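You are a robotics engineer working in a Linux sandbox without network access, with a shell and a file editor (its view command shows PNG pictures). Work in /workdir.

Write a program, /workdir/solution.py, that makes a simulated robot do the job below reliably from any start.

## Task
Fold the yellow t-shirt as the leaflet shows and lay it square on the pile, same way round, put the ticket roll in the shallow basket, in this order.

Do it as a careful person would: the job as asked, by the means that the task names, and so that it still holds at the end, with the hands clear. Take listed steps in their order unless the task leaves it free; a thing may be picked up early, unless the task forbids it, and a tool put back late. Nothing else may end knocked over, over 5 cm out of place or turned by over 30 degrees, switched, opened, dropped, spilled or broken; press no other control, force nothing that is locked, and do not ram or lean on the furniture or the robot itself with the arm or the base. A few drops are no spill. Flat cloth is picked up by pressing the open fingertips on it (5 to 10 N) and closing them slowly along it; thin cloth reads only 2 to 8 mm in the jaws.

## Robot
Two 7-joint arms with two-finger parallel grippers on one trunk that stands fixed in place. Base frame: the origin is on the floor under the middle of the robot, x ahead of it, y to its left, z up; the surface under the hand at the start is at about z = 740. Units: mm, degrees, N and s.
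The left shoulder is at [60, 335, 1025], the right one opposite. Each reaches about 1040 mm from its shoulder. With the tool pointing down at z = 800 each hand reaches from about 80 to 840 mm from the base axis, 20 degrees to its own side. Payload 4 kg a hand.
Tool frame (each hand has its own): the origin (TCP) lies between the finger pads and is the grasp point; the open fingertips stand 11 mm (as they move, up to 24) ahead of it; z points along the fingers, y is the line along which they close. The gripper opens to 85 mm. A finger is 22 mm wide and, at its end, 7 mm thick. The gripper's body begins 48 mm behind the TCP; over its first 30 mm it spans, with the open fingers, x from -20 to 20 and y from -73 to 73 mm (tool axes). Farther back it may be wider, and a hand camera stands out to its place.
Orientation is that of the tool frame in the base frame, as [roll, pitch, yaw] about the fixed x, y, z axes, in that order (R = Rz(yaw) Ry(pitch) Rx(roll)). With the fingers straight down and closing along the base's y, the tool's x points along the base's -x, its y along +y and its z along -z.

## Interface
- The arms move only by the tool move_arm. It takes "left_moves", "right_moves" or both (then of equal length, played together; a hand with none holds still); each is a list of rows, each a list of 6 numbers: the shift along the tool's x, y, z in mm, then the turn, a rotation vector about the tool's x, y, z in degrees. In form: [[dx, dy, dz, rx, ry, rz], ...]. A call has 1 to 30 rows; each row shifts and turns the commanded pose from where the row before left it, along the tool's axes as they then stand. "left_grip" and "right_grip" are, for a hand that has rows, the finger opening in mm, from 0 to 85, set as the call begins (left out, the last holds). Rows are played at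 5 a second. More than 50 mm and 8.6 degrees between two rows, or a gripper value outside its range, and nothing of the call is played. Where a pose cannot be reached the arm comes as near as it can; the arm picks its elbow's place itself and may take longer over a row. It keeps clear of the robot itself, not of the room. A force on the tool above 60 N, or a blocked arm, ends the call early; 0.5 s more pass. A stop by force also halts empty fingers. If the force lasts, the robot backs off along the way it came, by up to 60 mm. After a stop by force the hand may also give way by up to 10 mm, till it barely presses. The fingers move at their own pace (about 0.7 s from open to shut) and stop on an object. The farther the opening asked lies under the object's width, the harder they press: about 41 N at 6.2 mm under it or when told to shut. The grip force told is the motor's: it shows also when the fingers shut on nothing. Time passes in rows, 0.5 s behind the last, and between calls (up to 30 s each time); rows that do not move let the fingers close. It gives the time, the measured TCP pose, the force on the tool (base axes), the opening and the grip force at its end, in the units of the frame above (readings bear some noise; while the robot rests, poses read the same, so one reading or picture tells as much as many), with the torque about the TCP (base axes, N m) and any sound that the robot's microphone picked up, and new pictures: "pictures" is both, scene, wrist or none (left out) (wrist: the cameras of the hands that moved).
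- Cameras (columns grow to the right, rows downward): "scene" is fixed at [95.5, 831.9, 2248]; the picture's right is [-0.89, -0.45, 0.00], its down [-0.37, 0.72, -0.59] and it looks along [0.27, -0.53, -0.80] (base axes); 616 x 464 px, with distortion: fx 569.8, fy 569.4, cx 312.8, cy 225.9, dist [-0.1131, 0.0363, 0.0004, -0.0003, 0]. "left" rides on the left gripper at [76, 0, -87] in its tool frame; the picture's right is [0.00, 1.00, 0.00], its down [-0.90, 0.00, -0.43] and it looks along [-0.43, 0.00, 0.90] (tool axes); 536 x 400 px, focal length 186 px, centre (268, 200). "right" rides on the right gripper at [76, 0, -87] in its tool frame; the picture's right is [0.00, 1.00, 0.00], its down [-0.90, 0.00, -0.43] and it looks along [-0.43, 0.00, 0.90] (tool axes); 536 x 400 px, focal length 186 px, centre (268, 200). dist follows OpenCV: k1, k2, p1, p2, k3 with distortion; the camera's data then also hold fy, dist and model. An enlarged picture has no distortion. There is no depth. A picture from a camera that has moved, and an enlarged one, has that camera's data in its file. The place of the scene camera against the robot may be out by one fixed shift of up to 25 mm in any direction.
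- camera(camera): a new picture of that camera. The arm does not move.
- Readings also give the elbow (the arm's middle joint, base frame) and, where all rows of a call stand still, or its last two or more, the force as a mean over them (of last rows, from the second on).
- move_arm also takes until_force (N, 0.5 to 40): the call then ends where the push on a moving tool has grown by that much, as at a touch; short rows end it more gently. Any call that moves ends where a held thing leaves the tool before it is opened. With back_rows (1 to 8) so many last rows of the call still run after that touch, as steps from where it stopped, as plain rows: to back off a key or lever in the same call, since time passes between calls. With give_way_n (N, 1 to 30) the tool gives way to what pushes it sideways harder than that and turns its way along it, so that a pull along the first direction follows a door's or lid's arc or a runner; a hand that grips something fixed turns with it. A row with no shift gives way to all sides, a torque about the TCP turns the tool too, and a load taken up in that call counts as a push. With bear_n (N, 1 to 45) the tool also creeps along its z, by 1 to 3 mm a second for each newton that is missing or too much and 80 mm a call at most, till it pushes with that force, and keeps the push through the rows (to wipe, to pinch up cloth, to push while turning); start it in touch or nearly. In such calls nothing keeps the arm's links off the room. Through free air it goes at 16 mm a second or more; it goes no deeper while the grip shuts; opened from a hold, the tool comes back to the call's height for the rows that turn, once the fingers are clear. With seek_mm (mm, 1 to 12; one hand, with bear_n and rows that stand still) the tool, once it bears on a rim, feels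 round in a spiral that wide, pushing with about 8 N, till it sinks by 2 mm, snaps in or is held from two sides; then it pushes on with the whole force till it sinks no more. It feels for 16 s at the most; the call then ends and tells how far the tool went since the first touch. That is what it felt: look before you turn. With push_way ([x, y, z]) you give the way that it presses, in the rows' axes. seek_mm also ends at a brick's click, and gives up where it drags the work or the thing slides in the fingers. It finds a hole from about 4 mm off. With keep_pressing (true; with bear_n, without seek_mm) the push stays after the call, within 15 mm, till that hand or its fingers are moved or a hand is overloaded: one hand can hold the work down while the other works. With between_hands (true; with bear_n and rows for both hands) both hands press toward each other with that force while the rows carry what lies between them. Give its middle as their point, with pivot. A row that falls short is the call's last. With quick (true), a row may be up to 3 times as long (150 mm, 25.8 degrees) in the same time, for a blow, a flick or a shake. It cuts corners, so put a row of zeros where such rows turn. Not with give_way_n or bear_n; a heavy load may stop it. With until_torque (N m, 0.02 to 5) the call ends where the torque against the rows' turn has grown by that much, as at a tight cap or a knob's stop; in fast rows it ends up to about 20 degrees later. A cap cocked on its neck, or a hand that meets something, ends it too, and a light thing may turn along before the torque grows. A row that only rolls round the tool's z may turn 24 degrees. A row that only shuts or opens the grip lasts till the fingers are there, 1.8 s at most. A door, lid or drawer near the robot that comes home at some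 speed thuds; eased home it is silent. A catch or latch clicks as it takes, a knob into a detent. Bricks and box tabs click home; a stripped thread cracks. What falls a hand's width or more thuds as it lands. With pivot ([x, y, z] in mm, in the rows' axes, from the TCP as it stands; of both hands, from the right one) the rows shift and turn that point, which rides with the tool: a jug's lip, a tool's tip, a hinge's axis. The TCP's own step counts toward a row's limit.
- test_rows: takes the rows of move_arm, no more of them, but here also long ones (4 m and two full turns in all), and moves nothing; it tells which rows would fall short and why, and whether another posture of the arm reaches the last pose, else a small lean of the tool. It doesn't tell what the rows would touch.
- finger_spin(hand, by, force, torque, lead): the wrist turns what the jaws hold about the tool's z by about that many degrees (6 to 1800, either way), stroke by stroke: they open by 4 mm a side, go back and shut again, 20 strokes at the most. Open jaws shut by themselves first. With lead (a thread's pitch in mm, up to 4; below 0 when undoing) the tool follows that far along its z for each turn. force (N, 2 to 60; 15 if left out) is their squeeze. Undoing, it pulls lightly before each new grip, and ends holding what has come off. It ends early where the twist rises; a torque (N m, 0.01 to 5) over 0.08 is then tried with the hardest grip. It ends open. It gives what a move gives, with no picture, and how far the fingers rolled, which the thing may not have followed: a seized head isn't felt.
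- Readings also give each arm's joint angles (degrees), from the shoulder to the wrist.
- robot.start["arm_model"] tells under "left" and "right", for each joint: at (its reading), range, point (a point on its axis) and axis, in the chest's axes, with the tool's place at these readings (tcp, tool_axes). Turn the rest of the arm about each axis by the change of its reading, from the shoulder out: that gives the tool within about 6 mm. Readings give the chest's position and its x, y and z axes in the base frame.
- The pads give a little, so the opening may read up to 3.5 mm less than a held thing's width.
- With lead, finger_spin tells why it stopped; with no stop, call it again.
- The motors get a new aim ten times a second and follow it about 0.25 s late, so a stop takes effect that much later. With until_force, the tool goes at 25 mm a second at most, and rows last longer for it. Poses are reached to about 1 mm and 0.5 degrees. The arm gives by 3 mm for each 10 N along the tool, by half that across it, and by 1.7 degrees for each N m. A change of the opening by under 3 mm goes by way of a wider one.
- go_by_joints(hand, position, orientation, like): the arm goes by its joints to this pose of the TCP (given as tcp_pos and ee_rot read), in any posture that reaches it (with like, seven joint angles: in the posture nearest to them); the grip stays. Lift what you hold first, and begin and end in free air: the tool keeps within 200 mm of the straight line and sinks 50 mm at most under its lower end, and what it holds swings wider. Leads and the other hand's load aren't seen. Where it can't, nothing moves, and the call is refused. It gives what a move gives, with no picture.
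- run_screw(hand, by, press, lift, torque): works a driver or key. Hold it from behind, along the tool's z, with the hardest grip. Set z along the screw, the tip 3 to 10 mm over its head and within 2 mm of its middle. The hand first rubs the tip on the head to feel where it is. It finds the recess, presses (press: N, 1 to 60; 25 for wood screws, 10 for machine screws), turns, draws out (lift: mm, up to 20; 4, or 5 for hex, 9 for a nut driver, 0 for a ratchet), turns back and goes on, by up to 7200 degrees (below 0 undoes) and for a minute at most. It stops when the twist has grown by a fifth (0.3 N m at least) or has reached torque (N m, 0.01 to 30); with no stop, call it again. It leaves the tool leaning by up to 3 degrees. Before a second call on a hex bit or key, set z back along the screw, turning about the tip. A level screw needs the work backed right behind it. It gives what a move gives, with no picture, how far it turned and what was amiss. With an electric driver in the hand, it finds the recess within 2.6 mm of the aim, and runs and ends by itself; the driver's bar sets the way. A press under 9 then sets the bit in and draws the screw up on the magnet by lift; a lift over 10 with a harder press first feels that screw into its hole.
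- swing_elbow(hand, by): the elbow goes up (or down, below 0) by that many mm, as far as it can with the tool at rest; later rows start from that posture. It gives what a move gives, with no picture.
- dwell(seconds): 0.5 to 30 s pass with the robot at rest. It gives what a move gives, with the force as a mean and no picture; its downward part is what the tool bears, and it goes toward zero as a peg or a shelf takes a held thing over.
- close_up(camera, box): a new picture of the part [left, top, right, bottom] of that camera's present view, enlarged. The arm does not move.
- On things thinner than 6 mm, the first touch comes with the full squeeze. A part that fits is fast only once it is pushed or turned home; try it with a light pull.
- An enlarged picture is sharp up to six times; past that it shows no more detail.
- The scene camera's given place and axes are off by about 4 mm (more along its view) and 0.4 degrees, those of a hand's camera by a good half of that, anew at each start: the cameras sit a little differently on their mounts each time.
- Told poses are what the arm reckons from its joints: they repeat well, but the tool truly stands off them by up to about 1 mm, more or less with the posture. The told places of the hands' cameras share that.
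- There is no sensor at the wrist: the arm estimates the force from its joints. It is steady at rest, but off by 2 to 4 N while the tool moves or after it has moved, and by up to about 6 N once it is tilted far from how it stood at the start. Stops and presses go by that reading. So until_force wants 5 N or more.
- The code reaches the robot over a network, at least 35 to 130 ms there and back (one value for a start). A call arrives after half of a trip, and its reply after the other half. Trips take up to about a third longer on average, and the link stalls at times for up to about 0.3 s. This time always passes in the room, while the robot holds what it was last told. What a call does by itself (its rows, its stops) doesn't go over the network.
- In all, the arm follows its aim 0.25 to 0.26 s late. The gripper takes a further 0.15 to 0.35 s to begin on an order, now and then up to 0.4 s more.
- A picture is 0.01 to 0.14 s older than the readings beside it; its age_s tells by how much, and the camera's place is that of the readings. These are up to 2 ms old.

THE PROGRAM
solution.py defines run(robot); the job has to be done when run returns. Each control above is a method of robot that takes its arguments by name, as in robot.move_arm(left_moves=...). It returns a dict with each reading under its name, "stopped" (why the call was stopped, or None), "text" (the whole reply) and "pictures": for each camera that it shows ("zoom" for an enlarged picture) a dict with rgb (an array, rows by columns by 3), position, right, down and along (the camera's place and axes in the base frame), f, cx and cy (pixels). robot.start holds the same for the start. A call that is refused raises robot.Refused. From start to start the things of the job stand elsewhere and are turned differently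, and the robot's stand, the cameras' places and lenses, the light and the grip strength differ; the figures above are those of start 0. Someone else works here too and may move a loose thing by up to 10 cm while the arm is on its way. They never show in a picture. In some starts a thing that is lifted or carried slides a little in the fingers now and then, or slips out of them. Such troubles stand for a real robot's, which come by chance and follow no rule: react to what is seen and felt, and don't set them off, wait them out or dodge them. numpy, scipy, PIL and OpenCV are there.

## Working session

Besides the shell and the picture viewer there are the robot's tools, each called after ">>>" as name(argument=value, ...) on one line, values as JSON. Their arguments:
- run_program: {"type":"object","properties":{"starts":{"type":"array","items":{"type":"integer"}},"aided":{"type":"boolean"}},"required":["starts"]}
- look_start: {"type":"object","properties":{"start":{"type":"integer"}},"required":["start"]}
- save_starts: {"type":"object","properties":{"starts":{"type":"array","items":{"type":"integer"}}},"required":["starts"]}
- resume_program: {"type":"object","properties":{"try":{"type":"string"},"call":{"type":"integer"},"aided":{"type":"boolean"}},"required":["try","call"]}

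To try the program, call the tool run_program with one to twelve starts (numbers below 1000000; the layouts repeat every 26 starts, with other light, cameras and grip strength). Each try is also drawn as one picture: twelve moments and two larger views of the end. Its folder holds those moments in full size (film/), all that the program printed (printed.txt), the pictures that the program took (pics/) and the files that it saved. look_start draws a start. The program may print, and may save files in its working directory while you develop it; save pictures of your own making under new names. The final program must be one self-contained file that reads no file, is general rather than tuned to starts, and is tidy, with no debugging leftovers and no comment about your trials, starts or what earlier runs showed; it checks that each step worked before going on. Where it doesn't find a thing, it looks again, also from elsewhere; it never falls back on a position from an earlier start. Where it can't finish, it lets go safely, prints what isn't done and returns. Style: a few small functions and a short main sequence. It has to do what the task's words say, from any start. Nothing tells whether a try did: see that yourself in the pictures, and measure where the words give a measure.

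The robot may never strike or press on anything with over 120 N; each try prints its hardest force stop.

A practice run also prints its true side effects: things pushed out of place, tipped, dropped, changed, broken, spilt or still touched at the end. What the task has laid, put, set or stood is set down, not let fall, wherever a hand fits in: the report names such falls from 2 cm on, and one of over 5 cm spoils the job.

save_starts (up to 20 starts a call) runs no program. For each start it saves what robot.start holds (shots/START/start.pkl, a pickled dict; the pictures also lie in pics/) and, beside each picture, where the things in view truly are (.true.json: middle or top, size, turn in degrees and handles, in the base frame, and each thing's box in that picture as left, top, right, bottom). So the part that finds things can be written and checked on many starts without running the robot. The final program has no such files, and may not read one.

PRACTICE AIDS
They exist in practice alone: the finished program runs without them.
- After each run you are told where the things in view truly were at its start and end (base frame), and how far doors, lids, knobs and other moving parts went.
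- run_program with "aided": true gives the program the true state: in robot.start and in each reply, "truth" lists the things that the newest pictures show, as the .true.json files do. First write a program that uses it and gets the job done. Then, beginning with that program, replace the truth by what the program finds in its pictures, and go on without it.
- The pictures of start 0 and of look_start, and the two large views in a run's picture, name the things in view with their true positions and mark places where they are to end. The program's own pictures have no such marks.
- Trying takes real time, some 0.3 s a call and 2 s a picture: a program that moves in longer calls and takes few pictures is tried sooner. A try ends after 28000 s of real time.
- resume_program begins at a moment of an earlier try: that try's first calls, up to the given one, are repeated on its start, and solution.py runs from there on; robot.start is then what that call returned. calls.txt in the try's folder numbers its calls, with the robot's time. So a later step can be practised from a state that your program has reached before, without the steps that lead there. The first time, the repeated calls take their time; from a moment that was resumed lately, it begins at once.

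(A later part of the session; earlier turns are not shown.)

```bash
cd /workdir && wc -l src/*.py && cat src/10_head.py src/20_arms.py
```

```text
   63 src/10_head.py
  189 src/20_arms.py
  155 src/30_plan.py
   88 src/40_shirt.py
  104 src/50_site.py
  228 src/60_spread.py
  158 src/70_fold.py
   70 src/80_roll.py
   12 src/90_main.py
   75 src/99_dev.py
 1142 total
"""Fold the yellow t-shirt as the leaflet shows, lay it on the pile, then put the ticket roll in the basket.

Lengths are in mm and angles in degrees. Pictures are redrawn as plans of the table, seen from above.
"""
from contextlib import suppress
from itertools import combinations, permutations, product
from types import SimpleNamespace

import cv2
import numpy as np
from scipy.ndimage import maximum_filter1d
from scipy.spatial.distance import cdist
from scipy.spatial.transform import Rotation

TABLE = 740.0
HANDS = ("left", "right")
SIDE = {"left": 1, "right": -1}
OTHER = {"left": "right", "right": "left"}


class Trouble(Exception):
    """The job cannot go on."""


class Mishap(Trouble):
    """A step went wrong; the shirt has to be spread out again."""


class NotOnTable(Mishap):
    """The shirt is not to be seen where it is spread out."""


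class OutOfReach(Mishap):
    def __init__(self, hand):
        super().__init__(f"a place is out of the {hand} hand's reach")
        self.hand = hand


def unit(vector):
    return np.asarray(vector, float) / max(np.linalg.norm(vector), 1e-9)


def heading(angle):
    return np.array([np.cos(np.radians(angle)), np.sin(np.radians(angle))])


def angle_of(vector):
    return np.degrees(np.arctan2(vector[1], vector[0]))


def wrap(angle, period=360):
    return (angle + period / 2) % period - period / 2


def to_table(frame, points):
    """Table coordinates of points given as (along, across) in a frame (x, y, angle)."""
    return frame[:2] + np.asarray(points, float) @ [heading(frame[2]), heading(frame[2] + 90)]


def to_frame(frame, points):
    return (np.asarray(points, float) - frame[:2]) @ np.transpose([heading(frame[2]), heading(frame[2] + 90)])


# ---------------------------------------------------------------- the arms
# A pose is (x, y, z, yaw, lean x, lean y): the shut fingertips, with z counted from the table,
# the way the camera side faces, and how far the fingers lean from straight down toward x and y.

SHOULDER = {hand: np.array([60, 335 * SIDE[hand], 1025 - TABLE]) for hand in HANDS}
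UPPER_ARM, FOREARM, WRIST_TO_TIP, TCP_TO_TIP = 421, 314, 334, 24
EASY_POSTURE = [0, 20, 0, 85, 0, 75, 0]
UP = np.array([0, 0, 1, 0, 0, 0])
LEANS = np.array([(x, y) for x in range(-66, 67, 3) for y in range(-66, 67, 3) if x * x + y * y < 67 ** 2], float)
GIRTH = np.array([22, 50, 55, 48, 48, 48, 30, 38, 45, 45, 45, 52, 50, 50, 50])

HAND_SHAPE = np.array([(x * thick, y * wide, -back) for x in (-1, 1) for y in (-1, 0, 1) for back, thick, wide in
                       [(0, 11, 25), (20, 11, 30), (40, 14, 38), (55, 20, 54), (90, 20, 70), (105, 38, 45)]]
                      + [(x, y, -100) for x in (60, 96) for y in (-25, 25)])
OVER_TABLE = np.where(HAND_SHAPE[:, 2] < -30, 12, -50)


def rotation(poses):
    poses = np.asarray(poses, float)
    zero = 0 * poses[..., 3]
    lean = Rotation.from_rotvec(np.stack([poses[..., 5], -poses[..., 4], zero], -1), degrees=True)
    return lean * Rotation.from_euler("xyz", np.stack([zero + 180, zero, poses[..., 3]], -1), degrees=True)


def arm_shape(hand, poses):
    """For each pose, whether the arm reaches it with its elbow up, and points along the arm (see GIRTH)."""
    axes = rotation(poses).as_matrix()
    tip, side, along, shoulder = poses[:, :3], axes[..., 0], axes[..., 2], SHOULDER[hand]
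    wrist = tip - WRIST_TO_TIP * along
    span = np.linalg.norm(wrist - shoulder, axis=1, keepdims=True)
    out = (wrist - shoulder) / span
    up = ([0, 0, 1] - out * out[:, 2:]) / np.sqrt(1.0001 - out[:, 2:] ** 2)
    ahead = (span ** 2 + UPPER_ARM ** 2 - FOREARM ** 2) / (2 * span)
    elbow = shoulder + ahead * out + np.sqrt(np.maximum(UPPER_ARM ** 2 - ahead ** 2, 0)) * up
    forearm = (wrist - elbow) / FOREARM
    bend = np.sum(forearm * along, 1)
    twist = np.sum(forearm * side, 1) / np.sqrt(1.0001 - np.minimum(bend ** 2, 1))
    reached = ((span[:, 0] > 305) & (span[:, 0] < 708) & (bend > -0.28) & (twist > -0.85) & (out[:, 2] < 0.93)
               & (wrist[:, 0] > 185) & (abs(poses[:, 3] - angle_of(out.T)) < 165) & (abs(poses[:, 3]) <= 150))
    points = ([tip - back * along for back in (15, 70, 130, 200, 270, WRIST_TO_TIP)]
              + [tip - 115 * along + 75 * side, tip - 185 * along + 55 * side]
              + [wrist + part * (elbow - wrist) for part in (0.25, 0.5, 0.75, 1)]
              + [elbow + part * (shoulder - elbow) for part in (0.2, 0.4, 0.6)])
    return reached, np.stack(points, 1)


def too_low(poses, relief):
    """By how much the hand would have to rise from each pose to clear the things on the table."""
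    points = poses[:, None, :3] + HAND_SHAPE @ rotation(poses).inv().as_matrix()
    return np.maximum(np.maximum(sample(relief, points[..., :2]), OVER_TABLE) - points[..., 2], 0).max(1)


def options(hand, tip, yaws, lean=(0, 0), swivel=0, level=False, relief=None):
    """Reachable poses at a point, the nearest to one of the yaws and to the lean first, with their cost and arm points.

    Level poses keep both fingertips at one height, as a pinch needs.
    """
    rows = []
    for yaw, turn in product(yaws, range(-swivel, swivel + 1, 15)):
        leans = np.outer(range(-54, 55, 3), heading(yaw + turn)) if level else LEANS
        rows += [(yaw + turn, *each, 0.8 * abs(turn) + 0.05 * abs(yaw)) for each in leans.tolist()]
    poses = np.c_[np.tile(tip, (len(rows), 1)), np.array(rows)[:, :3]]
    cost = np.array(rows)[:, 3] + np.linalg.norm(poses[:, 4:] - lean, axis=1)
    if relief is not None:
        cost += 8 * too_low(poses, relief)
    reached, points = arm_shape(hand, poses)
    order = np.flatnonzero(reached)[np.argsort(cost[reached], kind="stable")]
    if not len(order):
        raise OutOfReach(hand)
    order = order[np.unique(np.geomspace(1, len(order), 130).astype(int)) - 1]
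    return poses[order], cost[order], points[order]


def choose(choices):
    """One pose for each hand out of its options: the best that keep the arms clear of each other."""
    if len(choices) == 1:
        return {hand: poses[0] for hand, (poses, _, _) in choices.items()}
    (poses_l, cost_l, points_l), (poses_r, cost_r, points_r) = choices["left"], choices["right"]
    gaps = cdist(points_l.reshape(-1, 3), points_r.reshape(-1, 3)).reshape(len(poses_l), len(GIRTH), len(poses_r), -1)
    gap = (gaps - GIRTH - GIRTH[:, None, None]).min((1, 3))
    left, right = np.unravel_index(np.argmin(cost_l[:, None] + cost_r + 3 * np.maximum(35 - gap, 0)), gap.shape)
    return {"left": poses_l[left], "right": poses_r[right]}


def shifted(poses, x=0, y=0, z=0):
    return {hand: pose + [x, y, z, 0, 0, 0] for hand, pose in poses.items()}


def raised(poses, by):
    """The poses higher up and a little nearer to the robot, so that they stay within reach."""
    return shifted(poses, x=-0.2 * by, z=by)


class Arms:
    """Moves the hands through poses and takes pictures with their cameras."""

    def __init__(self, robot):
        self.robot, self.reply = robot, robot.start
        self.pose = {hand: self.measured(hand) for hand in HANDS}
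        self.relief = np.full(GRID.shape[:2], -50.0)
        self.opening = {hand: self.width(hand) for hand in HANDS}

    def measured(self, hand):
        turn = Rotation.from_euler("xyz", self.reply[hand + "_ee_rot"], degrees=True)
        along = turn.apply([0, 0, 1])
        tip = np.array(self.reply[hand + "_tcp_pos"]) + TCP_TO_TIP * along - [0, 0, TABLE]
        pose = np.array([*tip, 0, *unit(along[:2]) * np.degrees(np.arccos(np.clip(-along[2], -1, 1)))])
        yaw = -angle_of((rotation(pose).inv() * turn).apply([1, 0, 0]))
        wound = angle_of(tip - SHOULDER[hand]) - SIDE[hand] * self.reply[hand + "_joint angles"][6]
        pose[3] = wound + wrap(yaw - wound)
        return pose

    def width(self, hand):
        return self.reply[hand + "_grip_width"]

    def push(self, hand):
        return self.reply[hand + "_ft_force"][2]

    def steps(self, stops, length):
        """Short steps in straight lines from where the hands are through the stops."""
        steps = [{hand: self.pose[hand] for hand in stops[0]}]
        for stop in stops:
            changes = np.array([stop[hand] - steps[-1][hand] for hand in stop]).reshape(-1, 2, 3)
            count = int(np.max(np.linalg.norm(changes, axis=2) / [length, 7.4])) + 1
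            lines = [np.linspace(steps[-1][hand], stop[hand], count + 1)[1:] for hand in stop]
            steps += [dict(zip(stop, poses)) for poses in zip(*lines)]
        return steps[1:]

    def rows(self, hand, steps):
        poses = np.array([self.pose[hand]] + [step[hand] for step in steps])
        turns = rotation(poses)
        shifts = np.diff(poses[:, :3] - turns.apply([0, 0, TCP_TO_TIP]), axis=0)
        return np.c_[turns[:-1].inv().apply(shifts), (turns[:-1].inv() * turns[1:]).as_rotvec(degrees=True)].tolist()

    def move(self, *stops, step=45, opening=None, tries=3, **settings):
        """Go through the stops, each {hand: pose}, rising over things in the way. False if the hands did not get there."""
        hands = list(stops[0])
        DEV.lifted = max(too_low(pose[None], self.relief)[0] for each in self.steps(stops, step) for pose in each.values())  # DEV
        steps = self.steps([{hand: pose + UP * too_low(pose[None], self.relief) for hand, pose in each.items()}
                            for each in self.steps(stops, step)], 46)
        if opening is not None:
            self.opening.update(dict.fromkeys(hands, opening))
            settings.update({hand + "_grip": float(opening) for hand in hands})
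        self.reply = self.robot.move_arm(**{hand + "_moves": self.rows(hand, steps[:30]) for hand in hands}, **settings)
        reached = {hand: self.measured(hand) for hand in hands}
        short = [max(abs(reached[hand] - each[hand]).max() for hand in hands) for each in steps[:30]]
        astray = self.reply["stopped"] or short[-1] > 12 or "out of reach" in self.reply["text"]
        self.pose.update(reached if astray else steps[:30][-1])
        if self.reply["stopped"]:
            return False
        if short[-1] > 20:
            return tries > 1 and self.move(*steps[np.argmin(short) + 1:] or steps[-1:], tries=tries - 1, **settings)
        return len(steps) <= 30 or self.move(*steps[30:], tries=tries, **settings)

    def stand(self, poses):
        """Bring empty hands to poses high over the table, and unwind an arm that has got twisted."""
        self.move(poses, opening=85)
        for hand, pose in poses.items():
            joints = np.array(self.reply[hand + "_joint angles"])
            if (abs(joints[[0, 2, 4]]).max() > 115 or joints[5] < 0) and self.pose[hand][2] > 200:
                log("!! unwind", hand, joints)  # DEV
                turn = rotation(pose)
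                with suppress(self.robot.Refused):
                    self.reply = self.robot.go_by_joints(
                        hand=hand, position=(pose[:3] + [0, 0, TABLE] - turn.apply([0, 0, TCP_TO_TIP])).tolist(),
                        orientation=turn.as_euler("xyz", degrees=True).tolist(), like=EASY_POSTURE)
                self.pose[hand] = self.measured(hand)

    def grip(self, hands, width, rows=2):
        """Set the opening; a tilted hand rises as it opens, so that its lower finger does not dig in."""
        rise = {hand: 0.1 + max(width - self.width(hand), 0) / 2 * abs(rotation(self.pose[hand]).as_matrix()[2, 1]) for hand in hands}
        creep = [{hand: self.pose[hand] + UP * rise[hand] * (i + 1) / rows for hand in hands} for i in range(rows)]
        return self.move(*creep, opening=width)

    def picture(self, hand, region=None):
        """A picture from a hand's camera, enlarged to the given points of the table if there are any."""
        if region is None:
            return self.robot.camera(camera=hand)["pictures"][hand]
        first = self.robot.start["pictures"][hand]
        began = Rotation.from_euler("xyz", self.robot.start[hand + "_ee_rot"], degrees=True)
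        turn = rotation(self.pose[hand])
        in_tool = turn.inv().apply(np.c_[region, np.zeros(len(region))] - self.pose[hand][:3]) + [0, 0, TCP_TO_TIP]
        rays = began.apply(in_tool) + self.robot.start[hand + "_tcp_pos"] - first["position"]
        pixels = rays @ np.transpose([first["right"], first["down"]]) / np.maximum(rays @ first["along"], 1)[:, None]
        pixels = np.clip(pixels * first["f"] + [first["cx"], first["cy"]], 0, [first["rgb"].shape[1], 228])
        box = [int(value) for value in (*pixels.min(0), *pixels.max(0))]
        return self.robot.close_up(camera=hand, box=box)["pictures"]["zoom"]
```

```bash
cd /workdir && cat src/60_spread.py
```

```text
PINCH_WIDTH, PINCH_HEIGHT, PINCH_FORCE, THINNEST = 36, -2.0, 9.0, 1.0
LAYER, GIVE_PER_NEWTON = 2.0, 0.3
UPRIGHT, APART = dict.fromkeys(HANDS, (0, 0)), {hand: (0, -8 * SIDE[hand]) for hand in HANDS}


def press(arms, poses, width, lowest):
    """Set the open fingertips down at the poses and adjust their height until they press lightly."""
    if not arms.move(raised(poses, 110), shifted(poses, z=66), shifted(poses, z=22), opening=width):
        raise Mishap("the hands were stopped on their way to the cloth")
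    free = {hand: arms.push(hand) for hand in poses}
    arms.move(shifted(poses, z=6), poses)
    for _ in range(5):
        rise = {hand: max(GIVE_PER_NEWTON * (arms.push(hand) - free[hand] - PINCH_FORCE), lowest - arms.pose[hand][2]) for hand in poses}
        if all(-1.2 < change < 2 for change in rise.values()):
            break
        arms.move({hand: arms.pose[hand] + UP * rise[hand] for hand in poses})


def pinch(arms, spots, width=PINCH_WIDTH, layers=2, floor=0, leans=UPRIGHT, either_way=True):
    """Pinch lying cloth at {hand: (point, direction in which the fingers close)}; the camera faces to the right of that."""
    height = floor + PINCH_HEIGHT + LAYER * (layers - 2)
    halves = np.arange(-3, 4) if either_way else np.zeros(1)
    choices = {hand: (pose[None], np.zeros(1), arm_shape(hand, pose[None])[1]) for hand, pose in arms.pose.items()}
    for hand, (point, closing) in spots.items():
        choices[hand] = options(hand, [*point, height], closing - 90 + 180 * halves, leans[hand], 30, level=True, relief=arms.relief)
    poses = {hand: pose + UP * 9 * np.sin(np.radians(np.hypot(*pose[4:]))) for hand, pose in choose(choices).items() if hand in spots}
    press(arms, poses, width, floor + PINCH_HEIGHT - 2)
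    arms.grip(spots, 0)
    if not all(holds(arms, hand) for hand in spots):
        raise Mishap("the fingers did not get hold of the cloth")


def holds(arms, hand):
    return arms.opening[hand] == 0 and arms.width(hand) > THINNEST


def release(arms, hands, away=(0, 0), width=PINCH_WIDTH):
    """Open the fingers and draw them back the way they point, then up."""
    arms.grip(hands, width)
    poses = shifted({hand: arms.pose[hand] - np.r_[rotation(arms.pose[hand]).apply([0, 0, 30]), 0, 0, 0] for hand in hands}, *away)
    arms.move(poses, shifted(poses, z=30), raised(poses, 70))


def carrying(arms, stop, turn=0, leans=APART):
    """Poses for a stop {hand: (x, y, z)}, moved as a whole if a hand does not reach it."""
    for _ in range(25):
        try:
            return choose({hand: options(hand, tip, np.clip([arms.pose[hand][3] + turn], -150, 150), leans[hand], 30)
                           for hand, tip in stop.items()})
        except OutOfReach as error:
            out = (stop[error.hand] - SHOULDER[error.hand]) * [1, 1, 0]
            stop = {hand: tip + 12 * unit(out) * np.sign(500 - np.linalg.norm(out)) for hand, tip in stop.items()}
    raise Mishap("the cloth cannot be carried there")


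def carry(arms, *poses, step=45):
    if not (arms.move(*poses, step=step) and all(holds(arms, hand) for hand in poses[0])):
        raise Mishap("the cloth slipped or the hands were stopped")


def line_of(arms):
    """The line between the hands: its middle, its length and the direction square to it, away from the robot."""
    left, right = arms.pose["left"][:2], arms.pose["right"][:2]
    return (left + right) / 2, np.linalg.norm(left - right), wrap(angle_of(left - right) - 90)


def abreast(middle, height, span, facing):
    return {hand: np.r_[middle + SIDE[hand] * span / 2 * heading(facing + 90), height] for hand in HANDS}


def sweep(arms, frame, path, **how):
    """Carry cloth along a frame with the hands abreast, through a path of (along, height, span)."""
    turn = frame[2] - line_of(arms)[2]
    carry(arms, *[carrying(arms, abreast(to_table(frame, (along, 0)), height, span, frame[2]), turn, **how)
                  for along, height, span in path])


def stand_aside(arms, site, hand):
    arms.stand(hover(hand, (500, site.centre[1] + 480 * SIDE[hand])))


def lower(arms, site):
    """Set down whatever cloth the hands still hold, in the free middle of the table."""
    for hand in HANDS:
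        if holds(arms, hand) and (arms.pose[hand][2] > 70 or arms.pose[hand][0] < site.edge + 15):
            release(arms, [OTHER[hand]])
            stand_aside(arms, site, OTHER[hand])
            with suppress(Mishap):
                trail(arms, site, hand)
    if low := [hand for hand in HANDS if arms.pose[hand][2] <= 70]:
        release(arms, low)


# ---------------------------------------------------------------- spreading the shirt out

HEM_AMISS = 16


def trail(arms, site, hand):
    """Lift the shirt by one hand and lay it out in a line from left to right."""
    shape = [(0, y) for y in range(-210, 211, 30)] + [(x, y) for x in (-50, 50) for y in (-130, 0, 130)]

    def crowding(frame):
        points = to_table(frame, shape)
        room = np.minimum(sample(site.room, points), points[:, 0] - site.edge)
        return np.sum(np.maximum(50 - room, 0) ** 2) + frame[2] ** 2 + 3 * np.linalg.norm(frame[:2] - site.centre)
    line = min(site.placings(range(120, 300, 15), range(-45, 46, 5)), key=crowding)
    end = next(end for end in range(200, -1, -5) if sample(site.room, to_table(line, (0, -end))) > 60 or end == 0)
    turn = wrap(line[2] + 90 - arms.pose[hand][3], 180)
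    lift = [carrying(arms, {hand: np.r_[arms.pose[hand][:2], max(height, arms.pose[hand][2])]}) for height in (250, 520)]
    path = [(end + 200, 480), (end + 200, 420), (130, 125), (14, 24), (0, 15)]
    carry(arms, *lift, *[carrying(arms, {hand: np.r_[to_table(line, (0, back - end)), height]}, turn) for back, height in path])
    release(arms, [hand], away=-10 * heading(line[2] + 90), width=45)


def take_from_basket(arms, site):
    """Lift the shirt by an end that sticks out of the heap, until the basket is empty."""
    stand_aside(arms, site, "right")
    for attempt in range(6):
        site.basket = locate(arms, "left", find_basket, "basket", site.basket)
        site.update()
        heaps = blobs(plan(site.basket.picture, 20).yellow & draw(corners_of(site.basket)), 5000)
        arms.relief = site.relief(without=[site.basket] if heaps else [])
        if not heaps:
            return
        lobes = find_lobes(heaps[0])
        point, outward = lobes[attempt // 2 % len(lobes)]
        point = to_table(site.basket.frame, np.clip(to_frame(site.basket.frame, point), 38 - BASKET_SIZE / 2, BASKET_SIZE / 2 - 38))
        try:
            pinch(arms, {"left": (point, outward + 90)}, width=45, layers=4, floor=BASKET_FLOOR)
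            trail(arms, site, "left")
        except Mishap as mishap:
            log("!! MISHAP", mishap)  # DEV
            lower(arms, site)
    raise Trouble("the shirt could not be lifted out of the basket")


def take_off_pile(arms, site):
    """Bring the shirt back to the middle of the table from the top of the pile."""
    stand_aside(arms, site, "left")
    arms.relief = site.relief(without=[site.pile])
    try:
        pinch(arms, {"right": (to_table(site.pile.frame, (40, 0)), site.pile.frame[2])}, width=60, layers=4, floor=PILE_HEIGHT)
        arms.move(shifted({"right": arms.pose["right"]}, z=120))
    finally:
        arms.relief = site.relief()
    trail(arms, site, "right")


def end_of(points, way, inset=16):
    """Where to pinch the end of the cloth that sticks out farthest this way, and how to close."""
    end = points[np.argmax(points @ heading(way))]
    inward = unit(points[np.linalg.norm(points - end, axis=1) < 30].mean(0) - end)
    return end + inset * inward, angle_of(inward) + 90


def hold_up(arms, frame, along, height, widest):
    """Lift what the hands hold to this place in a frame and draw them apart until it is taut. Gives their span."""
    middle, span, facing = line_of(arms)
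    span = min(span - 6, widest - 10)
    carry(arms, carrying(arms, abreast(0.8 * middle + 0.2 * to_table(frame, (along, 0)), 130, span, facing)))
    sweep(arms, frame, [(along, height, span)])
    arms.move(carrying(arms, abreast(line_of(arms)[0], height, widest, frame[2])), step=5, until_force=5)
    log("## span", line_of(arms)[1])  # DEV
    return line_of(arms)[1]


def lay_lowest_far(arms, site):
    """Draw the hanging cloth down onto the table toward the robot, so that what hung lowest lies flat on the far side."""
    span = hold_up(arms, site.spread, 340, 420, 520) - 30
    near = max(site.edge - site.spread[0], 40)
    sweep(arms, site.spread, [(410, 395, span), (335, 300, span), (near, 105, span),
                              (near + 10, 90, min(span, 290)), (near + 25, 12, min(span, 290))])


def bare_the_hem(arms, site):
    """Take the shirt by its two far ends, then each hand in turn by the end that hung lowest, until the hem shows."""
    seen = site.look(arms)
    note("spread", seen, hem=seen.hem)  # DEV
    longest = max(range(0, 180, 5), key=lambda way: np.ptp(seen.free @ heading(way)))
    pinch(arms, {"left": end_of(seen.free, longest), "right": end_of(seen.free, longest + 180)})
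    for hand in HANDS * 4:
        lay_lowest_far(arms, site)
        release(arms, [hand])
        seen = site.look(arms)
        note("bare", seen, hem=seen.hem)  # DEV
        if seen.hem.amiss < HEM_AMISS:
            release(arms, [OTHER[hand]])
            return seen.hem
        pinch(arms, {hand: end_of(seen.free, site.spread[2])})
    raise Mishap("the hem did not show")


def lay_by_hem(arms, site, hem, face_up):
    """Lay the shirt face down, hem away; if the arms would cross for that, give it a quarter turn toward it."""
    points = [corner - 16 * heading(hem.frame[2]) - 16 * side * heading(hem.frame[2] + 90)
              for side, corner in hem.corners.items()][::-1 if face_up else 1]
    facing = wrap(angle_of(points[0] - points[1]) - 90)
    if abs(facing) > 112:
        frame = np.r_[site.edge + 190, site.centre[1], -85 * np.sign(facing)]
        closing = wrap(facing + 180) + 90 + 90 * np.sign(facing)
        pinch(arms, {hand: (point, closing) for hand, point in zip(HANDS, points[::-1])}, either_way=False)
        span = hold_up(arms, frame, -150, 440, 288) - 10
        sweep(arms, frame, [(-110, 350, span), (130, 60, span), (150, 8, span)])
    else:
        frame, edge = site.spread, (site.edge - site.spread[0]) / heading(site.spread[2])[0]
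        pinch(arms, {hand: (point, facing) for hand, point in zip(HANDS, points)}, leans=APART)
        span = hold_up(arms, frame, 250, 430, 288) - 8
        sweep(arms, frame, [(edge - 45, 415, span), (edge - 50, 315 - max(edge, 0), span), (edge + 170, 100, span),
                            (LENGTH - 42, 22, span), (LENGTH - 28, 6, span)])
    release(arms, HANDS, away=8 * heading(frame[2]))


def spread_out(arms, site):
    """Regrasp and lay the shirt until it lies flat and face down, collar toward the robot. Gives what is seen and its frame."""
    hem, face_up = bare_the_hem(arms, site), False
    for _ in range(4):
        lay_by_hem(arms, site, hem, face_up)
        seen = site.look(arms)
        hem, face_up = seen.hem, seen.face_up
        amiss, frame = min((fit(seen, site.spread + [0, -7 * turn, turn], BODY) for turn in (0, -6, 6)), key=lambda found: found[0])
        note("spread", seen, hem=seen.hem, fit=(amiss, frame))  # DEV
        if not face_up and amiss < 11 and lies_open(seen, frame):
            return seen, frame
        if hem.amiss > HEM_AMISS + 4:
            break
    raise Mishap("the shirt does not lie flat")
```

```bash
cd /workdir && cat src/70_fold.py src/90_main.py src/99_dev.py
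```

```text
# ---------------------------------------------------------------- folding

FOLDED = np.array([220, 186])
BITE, FARTHEST = 32, 1000


def swing(arms, crease, flights, parts):
    """Carry a flap over its crease, a frame that points into the flap, slackly enough not to drag the rest.

    A flight is the point that a hand holds, the length of cloth that the bends take up, and its last height and lean.
    """
    stops = []
    for part in parts:
        stop, leans = {}, {}
        for hand, (point, loss, height, lean) in flights.items():
            radius, along = to_frame(crease, point)
            travel = 2 * radius - loss
            stop[hand] = np.r_[to_table(crease, (radius - part * travel, along)),
                               travel * min(0.8 * part, 0.36, 0.9 * (1 - part)) + part * height + 3]
            leans[hand] = arms.pose[hand][4:] + min(1.3 * part, 1) * (lean - arms.pose[hand][4:])
        stops.append(carrying(arms, stop, leans=leans))
    carry(arms, *stops, step=32)


def fold_side(arms, site, seen, frame, side, distance):
    """Fold a side over onto the back by its seams, with the sleeve folded back on it; the hand of that side takes the hem."""
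    near, far = HANDS[::-side]
    cloth = GRID[seen.cloth & seen.known & (site.room > 8) & (GRID[..., 0] > site.edge + 8)]
    along, across = (to_frame(frame, cloth) * [1, side]).T
    hem = end_of(cloth[along > 300], frame[2] + 45 * side, inset=18)[0]
    best = np.argmin(along + 3 * abs(across - 180) + 20 * np.maximum(sample(seen.outside, cloth) + 12, 0))
    log("## fold_side", frame, side, distance, to_frame(frame, [cloth[best], hem]).ravel())  # DEV
    crease = np.r_[to_table(frame, (0, side * distance)), frame[2] + side * 90]
    pinch(arms, {near: (cloth[best], frame[2] + 72 * side), far: (hem, crease[2])}, BITE, leans={near: (8, 0), far: (0, 0)})
    flights = {near: (cloth[best], 30, 14, (8, 40 * side)), far: (hem, 14, 12, (0, 40 * side))}
    swing(arms, crease, flights, (0.2, 0.45, 0.6, 0.8, 1))
    release(arms, HANDS, width=BITE)


def inspect(arms, site, facing, shortest, longest):
    """The rectangle of the folded cloth, pointing about this way, if it is square, of the right width and of such a length."""
    seen = site.look(arms)
    box = square_in(seen.cloth, facing)
    note("box", seen, box=box, bulge=round(box.bulge), dent=round(box.dent))  # DEV
    if not (shortest < box.size[0] < longest and abs(box.size[1] - FOLDED[1]) < 22 and box.bulge < 24 and box.dent < 32):
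        raise Mishap("a fold did not come out square")
    return box


def fold_sides(arms, site, seen, frame):
    """Fold both sides in, the second parallel to the first, and give the rectangle of the strip that is left."""
    half = FOLDED[1] / 2
    fold_side(arms, site, seen, frame, 1, half)
    seen = site.look(arms)
    rim = to_frame(frame, rim_of(seen.cloth))
    crease, seam = (rim[(abs(rim[:, 0] - 300) < 90) & (rim[:, 1] * side > 0)] for side in (1, -1))
    slope, offset = np.polyfit(*crease.T, 1)
    surplus = np.median(crease[:, 1]) - np.median(seam[:, 1]) - HALF_BODY - half
    frame = np.r_[to_table(frame, (0, offset - half - surplus)), frame[2] + angle_of((1, slope))]
    note("side", seen, fit=(surplus, frame))  # DEV
    if abs(surplus) > 28 or abs(slope) > 0.2:
        raise Mishap("the first side did not fold over")
    fold_side(arms, site, seen, frame, -1, half - surplus / 2)
    return inspect(arms, site, frame[2], 300, LENGTH + 25)


def far_points(box, inset, hands=HANDS):
    """Where the hands take the far edge of folded cloth, this far in from it: near its corners, or one hand in the middle."""
    along, across = to_frame(box.frame, GRID[box.cloth]).T
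    end = across[along > box.size[0] / 2 - 35]
    aside = [end.max() - 22, end.min() + 22] if len(hands) == 2 else [0]
    return {hand: to_table(box.frame, (along[abs(across - y) < 4].max() - inset, y)) for hand, y in zip(hands, aside)}


def collar_beyond(arms, crease):
    """How far the collar lies from the crease, as seen past the fingers while they hold the hem over it."""
    along, across = np.moveaxis(to_frame(crease, GRID), -1, 0)
    window = (abs(across) < 80) & (abs(along + FOLDED[0]) < 60)
    cloth = np.any([plan(arms.picture(hand), 4, lowest=1).yellow for hand in HANDS], 0)
    cloth = grow(grow(cloth & window, -3), 3)
    return -np.sort(along[cloth])[20] if area(cloth) > 400 else FOLDED[0]


def fold_hem(arms, site, strip):
    """Fold the hem up to the collar, first drawing that onto the table if it hangs over. Gives the rectangle of the result."""
    facing, points = strip.frame[2], far_points(strip, 14)
    collar = to_table(strip.frame, (strip.size[0] / 2 - LENGTH, 0))
    pinch(arms, {hand: (point, facing) for hand, point in points.items()}, layers=3, leans=APART)
    if pull := max(site.edge + 20 - collar[0], 0):
        carry(arms, carrying(arms, {hand: np.r_[point + 0.55 * pull * heading(facing), pull + 15] for hand, point in points.items()}))
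    crease = np.r_[collar + (pull + FOLDED[0]) * heading(facing), facing]
    flights = {hand: (point + pull * heading(facing), 25, 28, (30, -10 * SIDE[hand])) for hand, point in points.items()}
    swing(arms, crease, flights, (0.3, 0.45, 0.6, 0.72))
    slid = (FOLDED[0] - collar_beyond(arms, crease)) * heading(facing)
    log("## slid", slid, "pull", pull)  # DEV
    swing(arms, crease + [*slid, 0], {hand: (point + slid, *rest) for hand, (point, *rest) in flights.items()}, (0.86, 1))
    release(arms, HANDS, away=-8 * heading(facing))
    return inspect(arms, site, facing, FOLDED[0] - 30, FOLDED[0] + 12)


def way_onto(pile, span):
    """Stops for the hands that lower a hanging shirt onto the pile, from the collar's end to the fold's."""
    return [abreast(to_table(pile, (FOLDED[0] / 2 - back, 0)), PILE_HEIGHT + height, span, pile[2] - 180)
            for back, height in [(205, 235), (178, 158), (87, 55), (22, 14)]]


def lay_on_pile(arms, site, folded):
    """Lift the shirt by its fold and lay it on the pile collar first, which turns it over."""
    site.pile = locate(arms, "right", find_pile, "pile", site.pile)
    arms.relief = site.relief()
    facing, turn = folded.frame[2], wrap(site.pile.frame[2] - 180 - folded.frame[2])
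    hands, leans = HANDS, {"left": (0, -27), "right": (0, 0)}
    if np.linalg.norm(way_onto(site.pile.frame, FOLDED[1] - 44)[0]["left"] - SHOULDER["left"]) > FARTHEST:
        hands = ["right"]
        stand_aside(arms, site, "left")
    points = far_points(folded, 8, hands)
    pinch(arms, {hand: (point, facing) for hand, point in points.items()}, layers=2 * len(hands) + 1, leans=leans, either_way=False)
    middle, span = np.mean(list(points.values()), 0), np.linalg.norm(points[hands[0]] - points["right"])
    lift = [abreast(middle - back * heading(facing), height, span, facing) for back, height in [(50, 90), (110, 275)]]
    carry(arms, *[carrying(arms, {hand: stop[hand] for hand in hands}, leans=leans) for stop in lift],
          *[carrying(arms, {hand: stop[hand] for hand in hands}, turn, {hand: np.add(leans[hand], (15, 0)) for hand in hands})
            for stop in way_onto(site.pile.frame, span)], step=32)
    release(arms, hands, away=10 * heading(site.pile.frame[2]))


def lies_on_pile(arms, site):
    """Whether the shirt lies on the pile with its print up in the middle and nothing standing out."""
    pile = site.pile
    arms.stand({**hover("left", (500, site.centre[1] + 170)), **hover("right", pile.frame, 290)})
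    picture = arms.picture("right", corners_of(pile, 55))
    view = plan(picture, PILE_HEIGHT + 20)
    cloth = max(blobs(view.yellow, 500), key=lambda patch: area(patch & draw(corners_of(pile))))
    overhang = (abs(to_frame(pile.frame, GRID[cloth])) - PILE_SIZE / 2).max()
    printed = to_frame(pile.frame, GRID[cloth & view.pink])
    DEV.seen = dict(views=[view], pictures=[picture])  # DEV
    note("pile", SimpleNamespace(cloth=cloth), pile=pile, overhang=round(overhang), printed=(len(printed) * 4, None), at=printed.mean(0), ext=np.percentile(to_frame(pile.frame, GRID[cloth]), [0, 5, 95, 100], axis=0).T.ravel())  # DEV
    return overhang < 24 and area(cloth & view.pink) > 1200 and abs(printed.mean(0)).max() < 24


def fold_and_stack(arms, site):
    """Spread, fold and stack the shirt, beginning again whenever a step has not worked."""
    on_pile = False
    for _ in range(8):
        try:
            if on_pile:
                take_off_pile(arms, site)
            folded = fold_hem(arms, site, fold_sides(arms, site, *spread_out(arms, site)))
            lay_on_pile(arms, site, folded)
            if lies_on_pile(arms, site):
                pat(arms, site)  # DEV
                return
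            on_pile = True
        except Mishap as mishap:
            log("!! MISHAP", mishap)  # DEV
            on_pile = isinstance(mishap, NotOnTable)
            lower(arms, site)
    raise Trouble("the shirt did not come out neatly folded")

def run(robot):
    arms = Arms(robot)
    undone = ["the shirt is not folded on the pile", "the ticket roll is not in the basket"]
    try:
        site = Site(arms)
        take_from_basket(arms, site)
        fold_and_stack(arms, site)
        undone.pop(0)
        put_roll_away(arms, site)
    except (Trouble, robot.Refused) as trouble:
        log(traceback.format_exc())  # DEV
        print(f"Not done: {' and '.join(undone)} ({trouble}).")


# ================= development only
import os, pickle, time, sys, traceback
np.set_printoptions(precision=1, suppress=True, linewidth=200)
DEV = SimpleNamespace(n=0, t0=time.time(), site=None, k=0, maxlooks=99, lifted=0, limit=3100)
def log(*a): print(*a, file=open('log.txt', 'a'))
def show(name, seen, lines=(), pts=()):
    a, b = (seen.views + seen.views)[:2]; w = (a.seen * 1. + b.seen)[..., None]
    im = ((a.rgb * 1. + b.rgb) / np.maximum(w, 1)).astype('u1')[:, :, ::-1]
    im = cv2.resize(np.clip(im * (170 / max(np.percentile(im[a.seen], 75), 1)), 0, 255).astype('u1'), None, fx=2, fy=2)
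    P = lambda p: np.round(np.asarray(p) - ORIGIN + .5).astype(np.int32)
    for c in cv2.findContours(seen.cloth.astype('u1'), 0, 1)[0]: cv2.polylines(im, [c * 2], True, (0, 0, 0), 1)
    for l, c in lines: cv2.polylines(im, [P(l)], True, c, 1)
    for p in pts: cv2.circle(im, tuple(map(int, P(p))), 4, (255, 0, 255), -1)
    c = GRID[seen.cloth].mean(0); y = int(np.clip(c[1] + 1000, 330, 1670)); x = int(DEV.site.edge - 200)
    cv2.imwrite(name + '.png', im[y - 330:y + 330, x:x + 520].transpose(1, 0, 2)[::-1, ::-1])
def note(name, seen, **k):
    seen.__dict__.update(DEV.seen); DEV.k += 1; n = f'n{DEV.n:03d}_{name}'; lines = []
    if 'hem' in k: k['hem'] = (k['hem'].amiss, getattr(k['hem'], 'frame', None))
    log('##', n, 'area', area(seen.cloth), 'up' * bool(getattr(seen, 'face_up', 0)), {a: (round(b[0], 3), b[1]) if isinstance(b, tuple) else (b.frame, b.size) if hasattr(b, 'frame') else b for a, b in k.items()})
    for (a, b), c in zip(k.items(), [(0, 200, 0), (0, 0, 255), (255, 0, 0)]):
        if isinstance(b, tuple) and b[1] is not None: lines += [(to_table(b[1], OUTLINE), c)]
        elif hasattr(b, 'frame'): lines.append((corners_of(b), c))
    show(n, seen, lines)
    pickle.dump(dict(pictures=seen.pictures, k=k, site={a: getattr(DEV.site, a) for a in ('basket', 'pile', 'roll', 'edge', 'leaflet')}), open(n + '.pkl', 'wb'))
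    if DEV.k >= DEV.maxlooks: raise StopIteration
_update = Site.update
def update(self):
    DEV.site = self; _update(self)
    log('## site', self.basket.frame, self.pile.frame, self.pile.size, self.roll and self.roll.frame, self.edge, self.leaflet, 'spread', self.spread)
Site.update = update
def load_site(f):
    d = pickle.load(open(f, 'rb')); s = Site.__new__(Site); s.__dict__.update(d['site']); s.update(); return s, d
def resume(robot, f):
    r = robot.camera(camera='left'); p = dict(r['pictures']); r = robot.camera(camera='right'); p.update(r['pictures']); robot.start = {**robot.dwell(seconds=0.5), 'pictures': p}
    arms = Arms(robot); site, _ = load_site('/workdir/runs/' + f); arms.relief = site.relief(); return arms, site
def snap(arms, name):
    ims = [arms.picture(h)['rgb'][90:400, 100:436, ::-1] for h in HANDS]
    cv2.imwrite(f'n{DEV.n:03d}_{name}.png', np.hstack(ims))
def pat(arms, site):
    pile = site.pile.frame; arms.relief = site.relief(without=[site.pile])
    for along in (-30, 15, 65):
        pose = choose({'right': options('right', [*to_table(pile, (along, 0)), PILE_HEIGHT - 6], [pile[2] - 180], level=True)})
        arms.move(shifted(pose, z=80), shifted(pose, z=35)); arms.move(pose, step=5, until_force=8)
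        arms.move(shifted({'right': arms.pose['right']}, z=70))
    lies_on_pile(arms, site)
def ticket(n):
    for i in range(99):
        try: os.mkdir(f'/tmp/tk_{n}_{i}'); return i
        except FileExistsError: pass
class Rec:
    def __init__(s, r): s.r = r; s.start = r.start; s.Refused = r.Refused
    def __getattr__(s, name):
        def f(**k):
            if time.time() - DEV.t0 > DEV.limit: raise StopIteration
            n = getattr(s.r, name)(**k); DEV.n += 1
            who = '>'.join(x.name for x in traceback.extract_stack()[-5:-1] if x.name not in ('move', 'run', 'picture', '<module>'))
            if name == 'move_arm':
                log(f"{DEV.n} [{time.time()-DEV.t0:.0f}|{n['clock']}] {who}", *[f"{h[0]}{np.round(n[h+'_tcp_pos']).astype(int)}{np.round(DEV.arms_measure(n, h)[3:]).astype(int)} F{np.round(n[h+'_ft_force']).astype(int)} w{n[h+'_grip_width']}" for h in HANDS if h + '_moves' in k], n['stopped'] or '', f'GUARD {DEV.lifted:.0f}' * bool(DEV.lifted),
                    *['!! ' + l[:200] for l in n['text'].split('\n') if not l.startswith(('left_', 'right_', 'clock', 'chest')) and 'joints allow' not in l and l])
            DEV.lifted = 0
            print(DEV.n, *[np.round(n[h + k]).astype(int).tolist() for h in HANDS for k in ('_joint angles', '_elbow') if h + k in n], file=open('joints.txt', 'a'))
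            for t in n.get('truth', []):
                if t['name'] == 'yellow t-shirt' and t['own_corners'] != getattr(DEV, 'tc', 0): DEV.tc = t['own_corners']; log('   truth', np.array(t['own_corners'], int).tolist(), t['neck'], t['lies_open'], t['top_z'])
            return n
        return f
def _measure(n, h):
    a = Arms.__new__(Arms); a.reply = n; return a.measured(h)
DEV.arms_measure = _measure
_run = run
def run(robot):
    try: (experiment if 'experiment' in globals() else _run)(Rec(robot))
    except StopIteration: pass
    except Exception: log(traceback.format_exc()); print(traceback.format_exc()[-400:])
```

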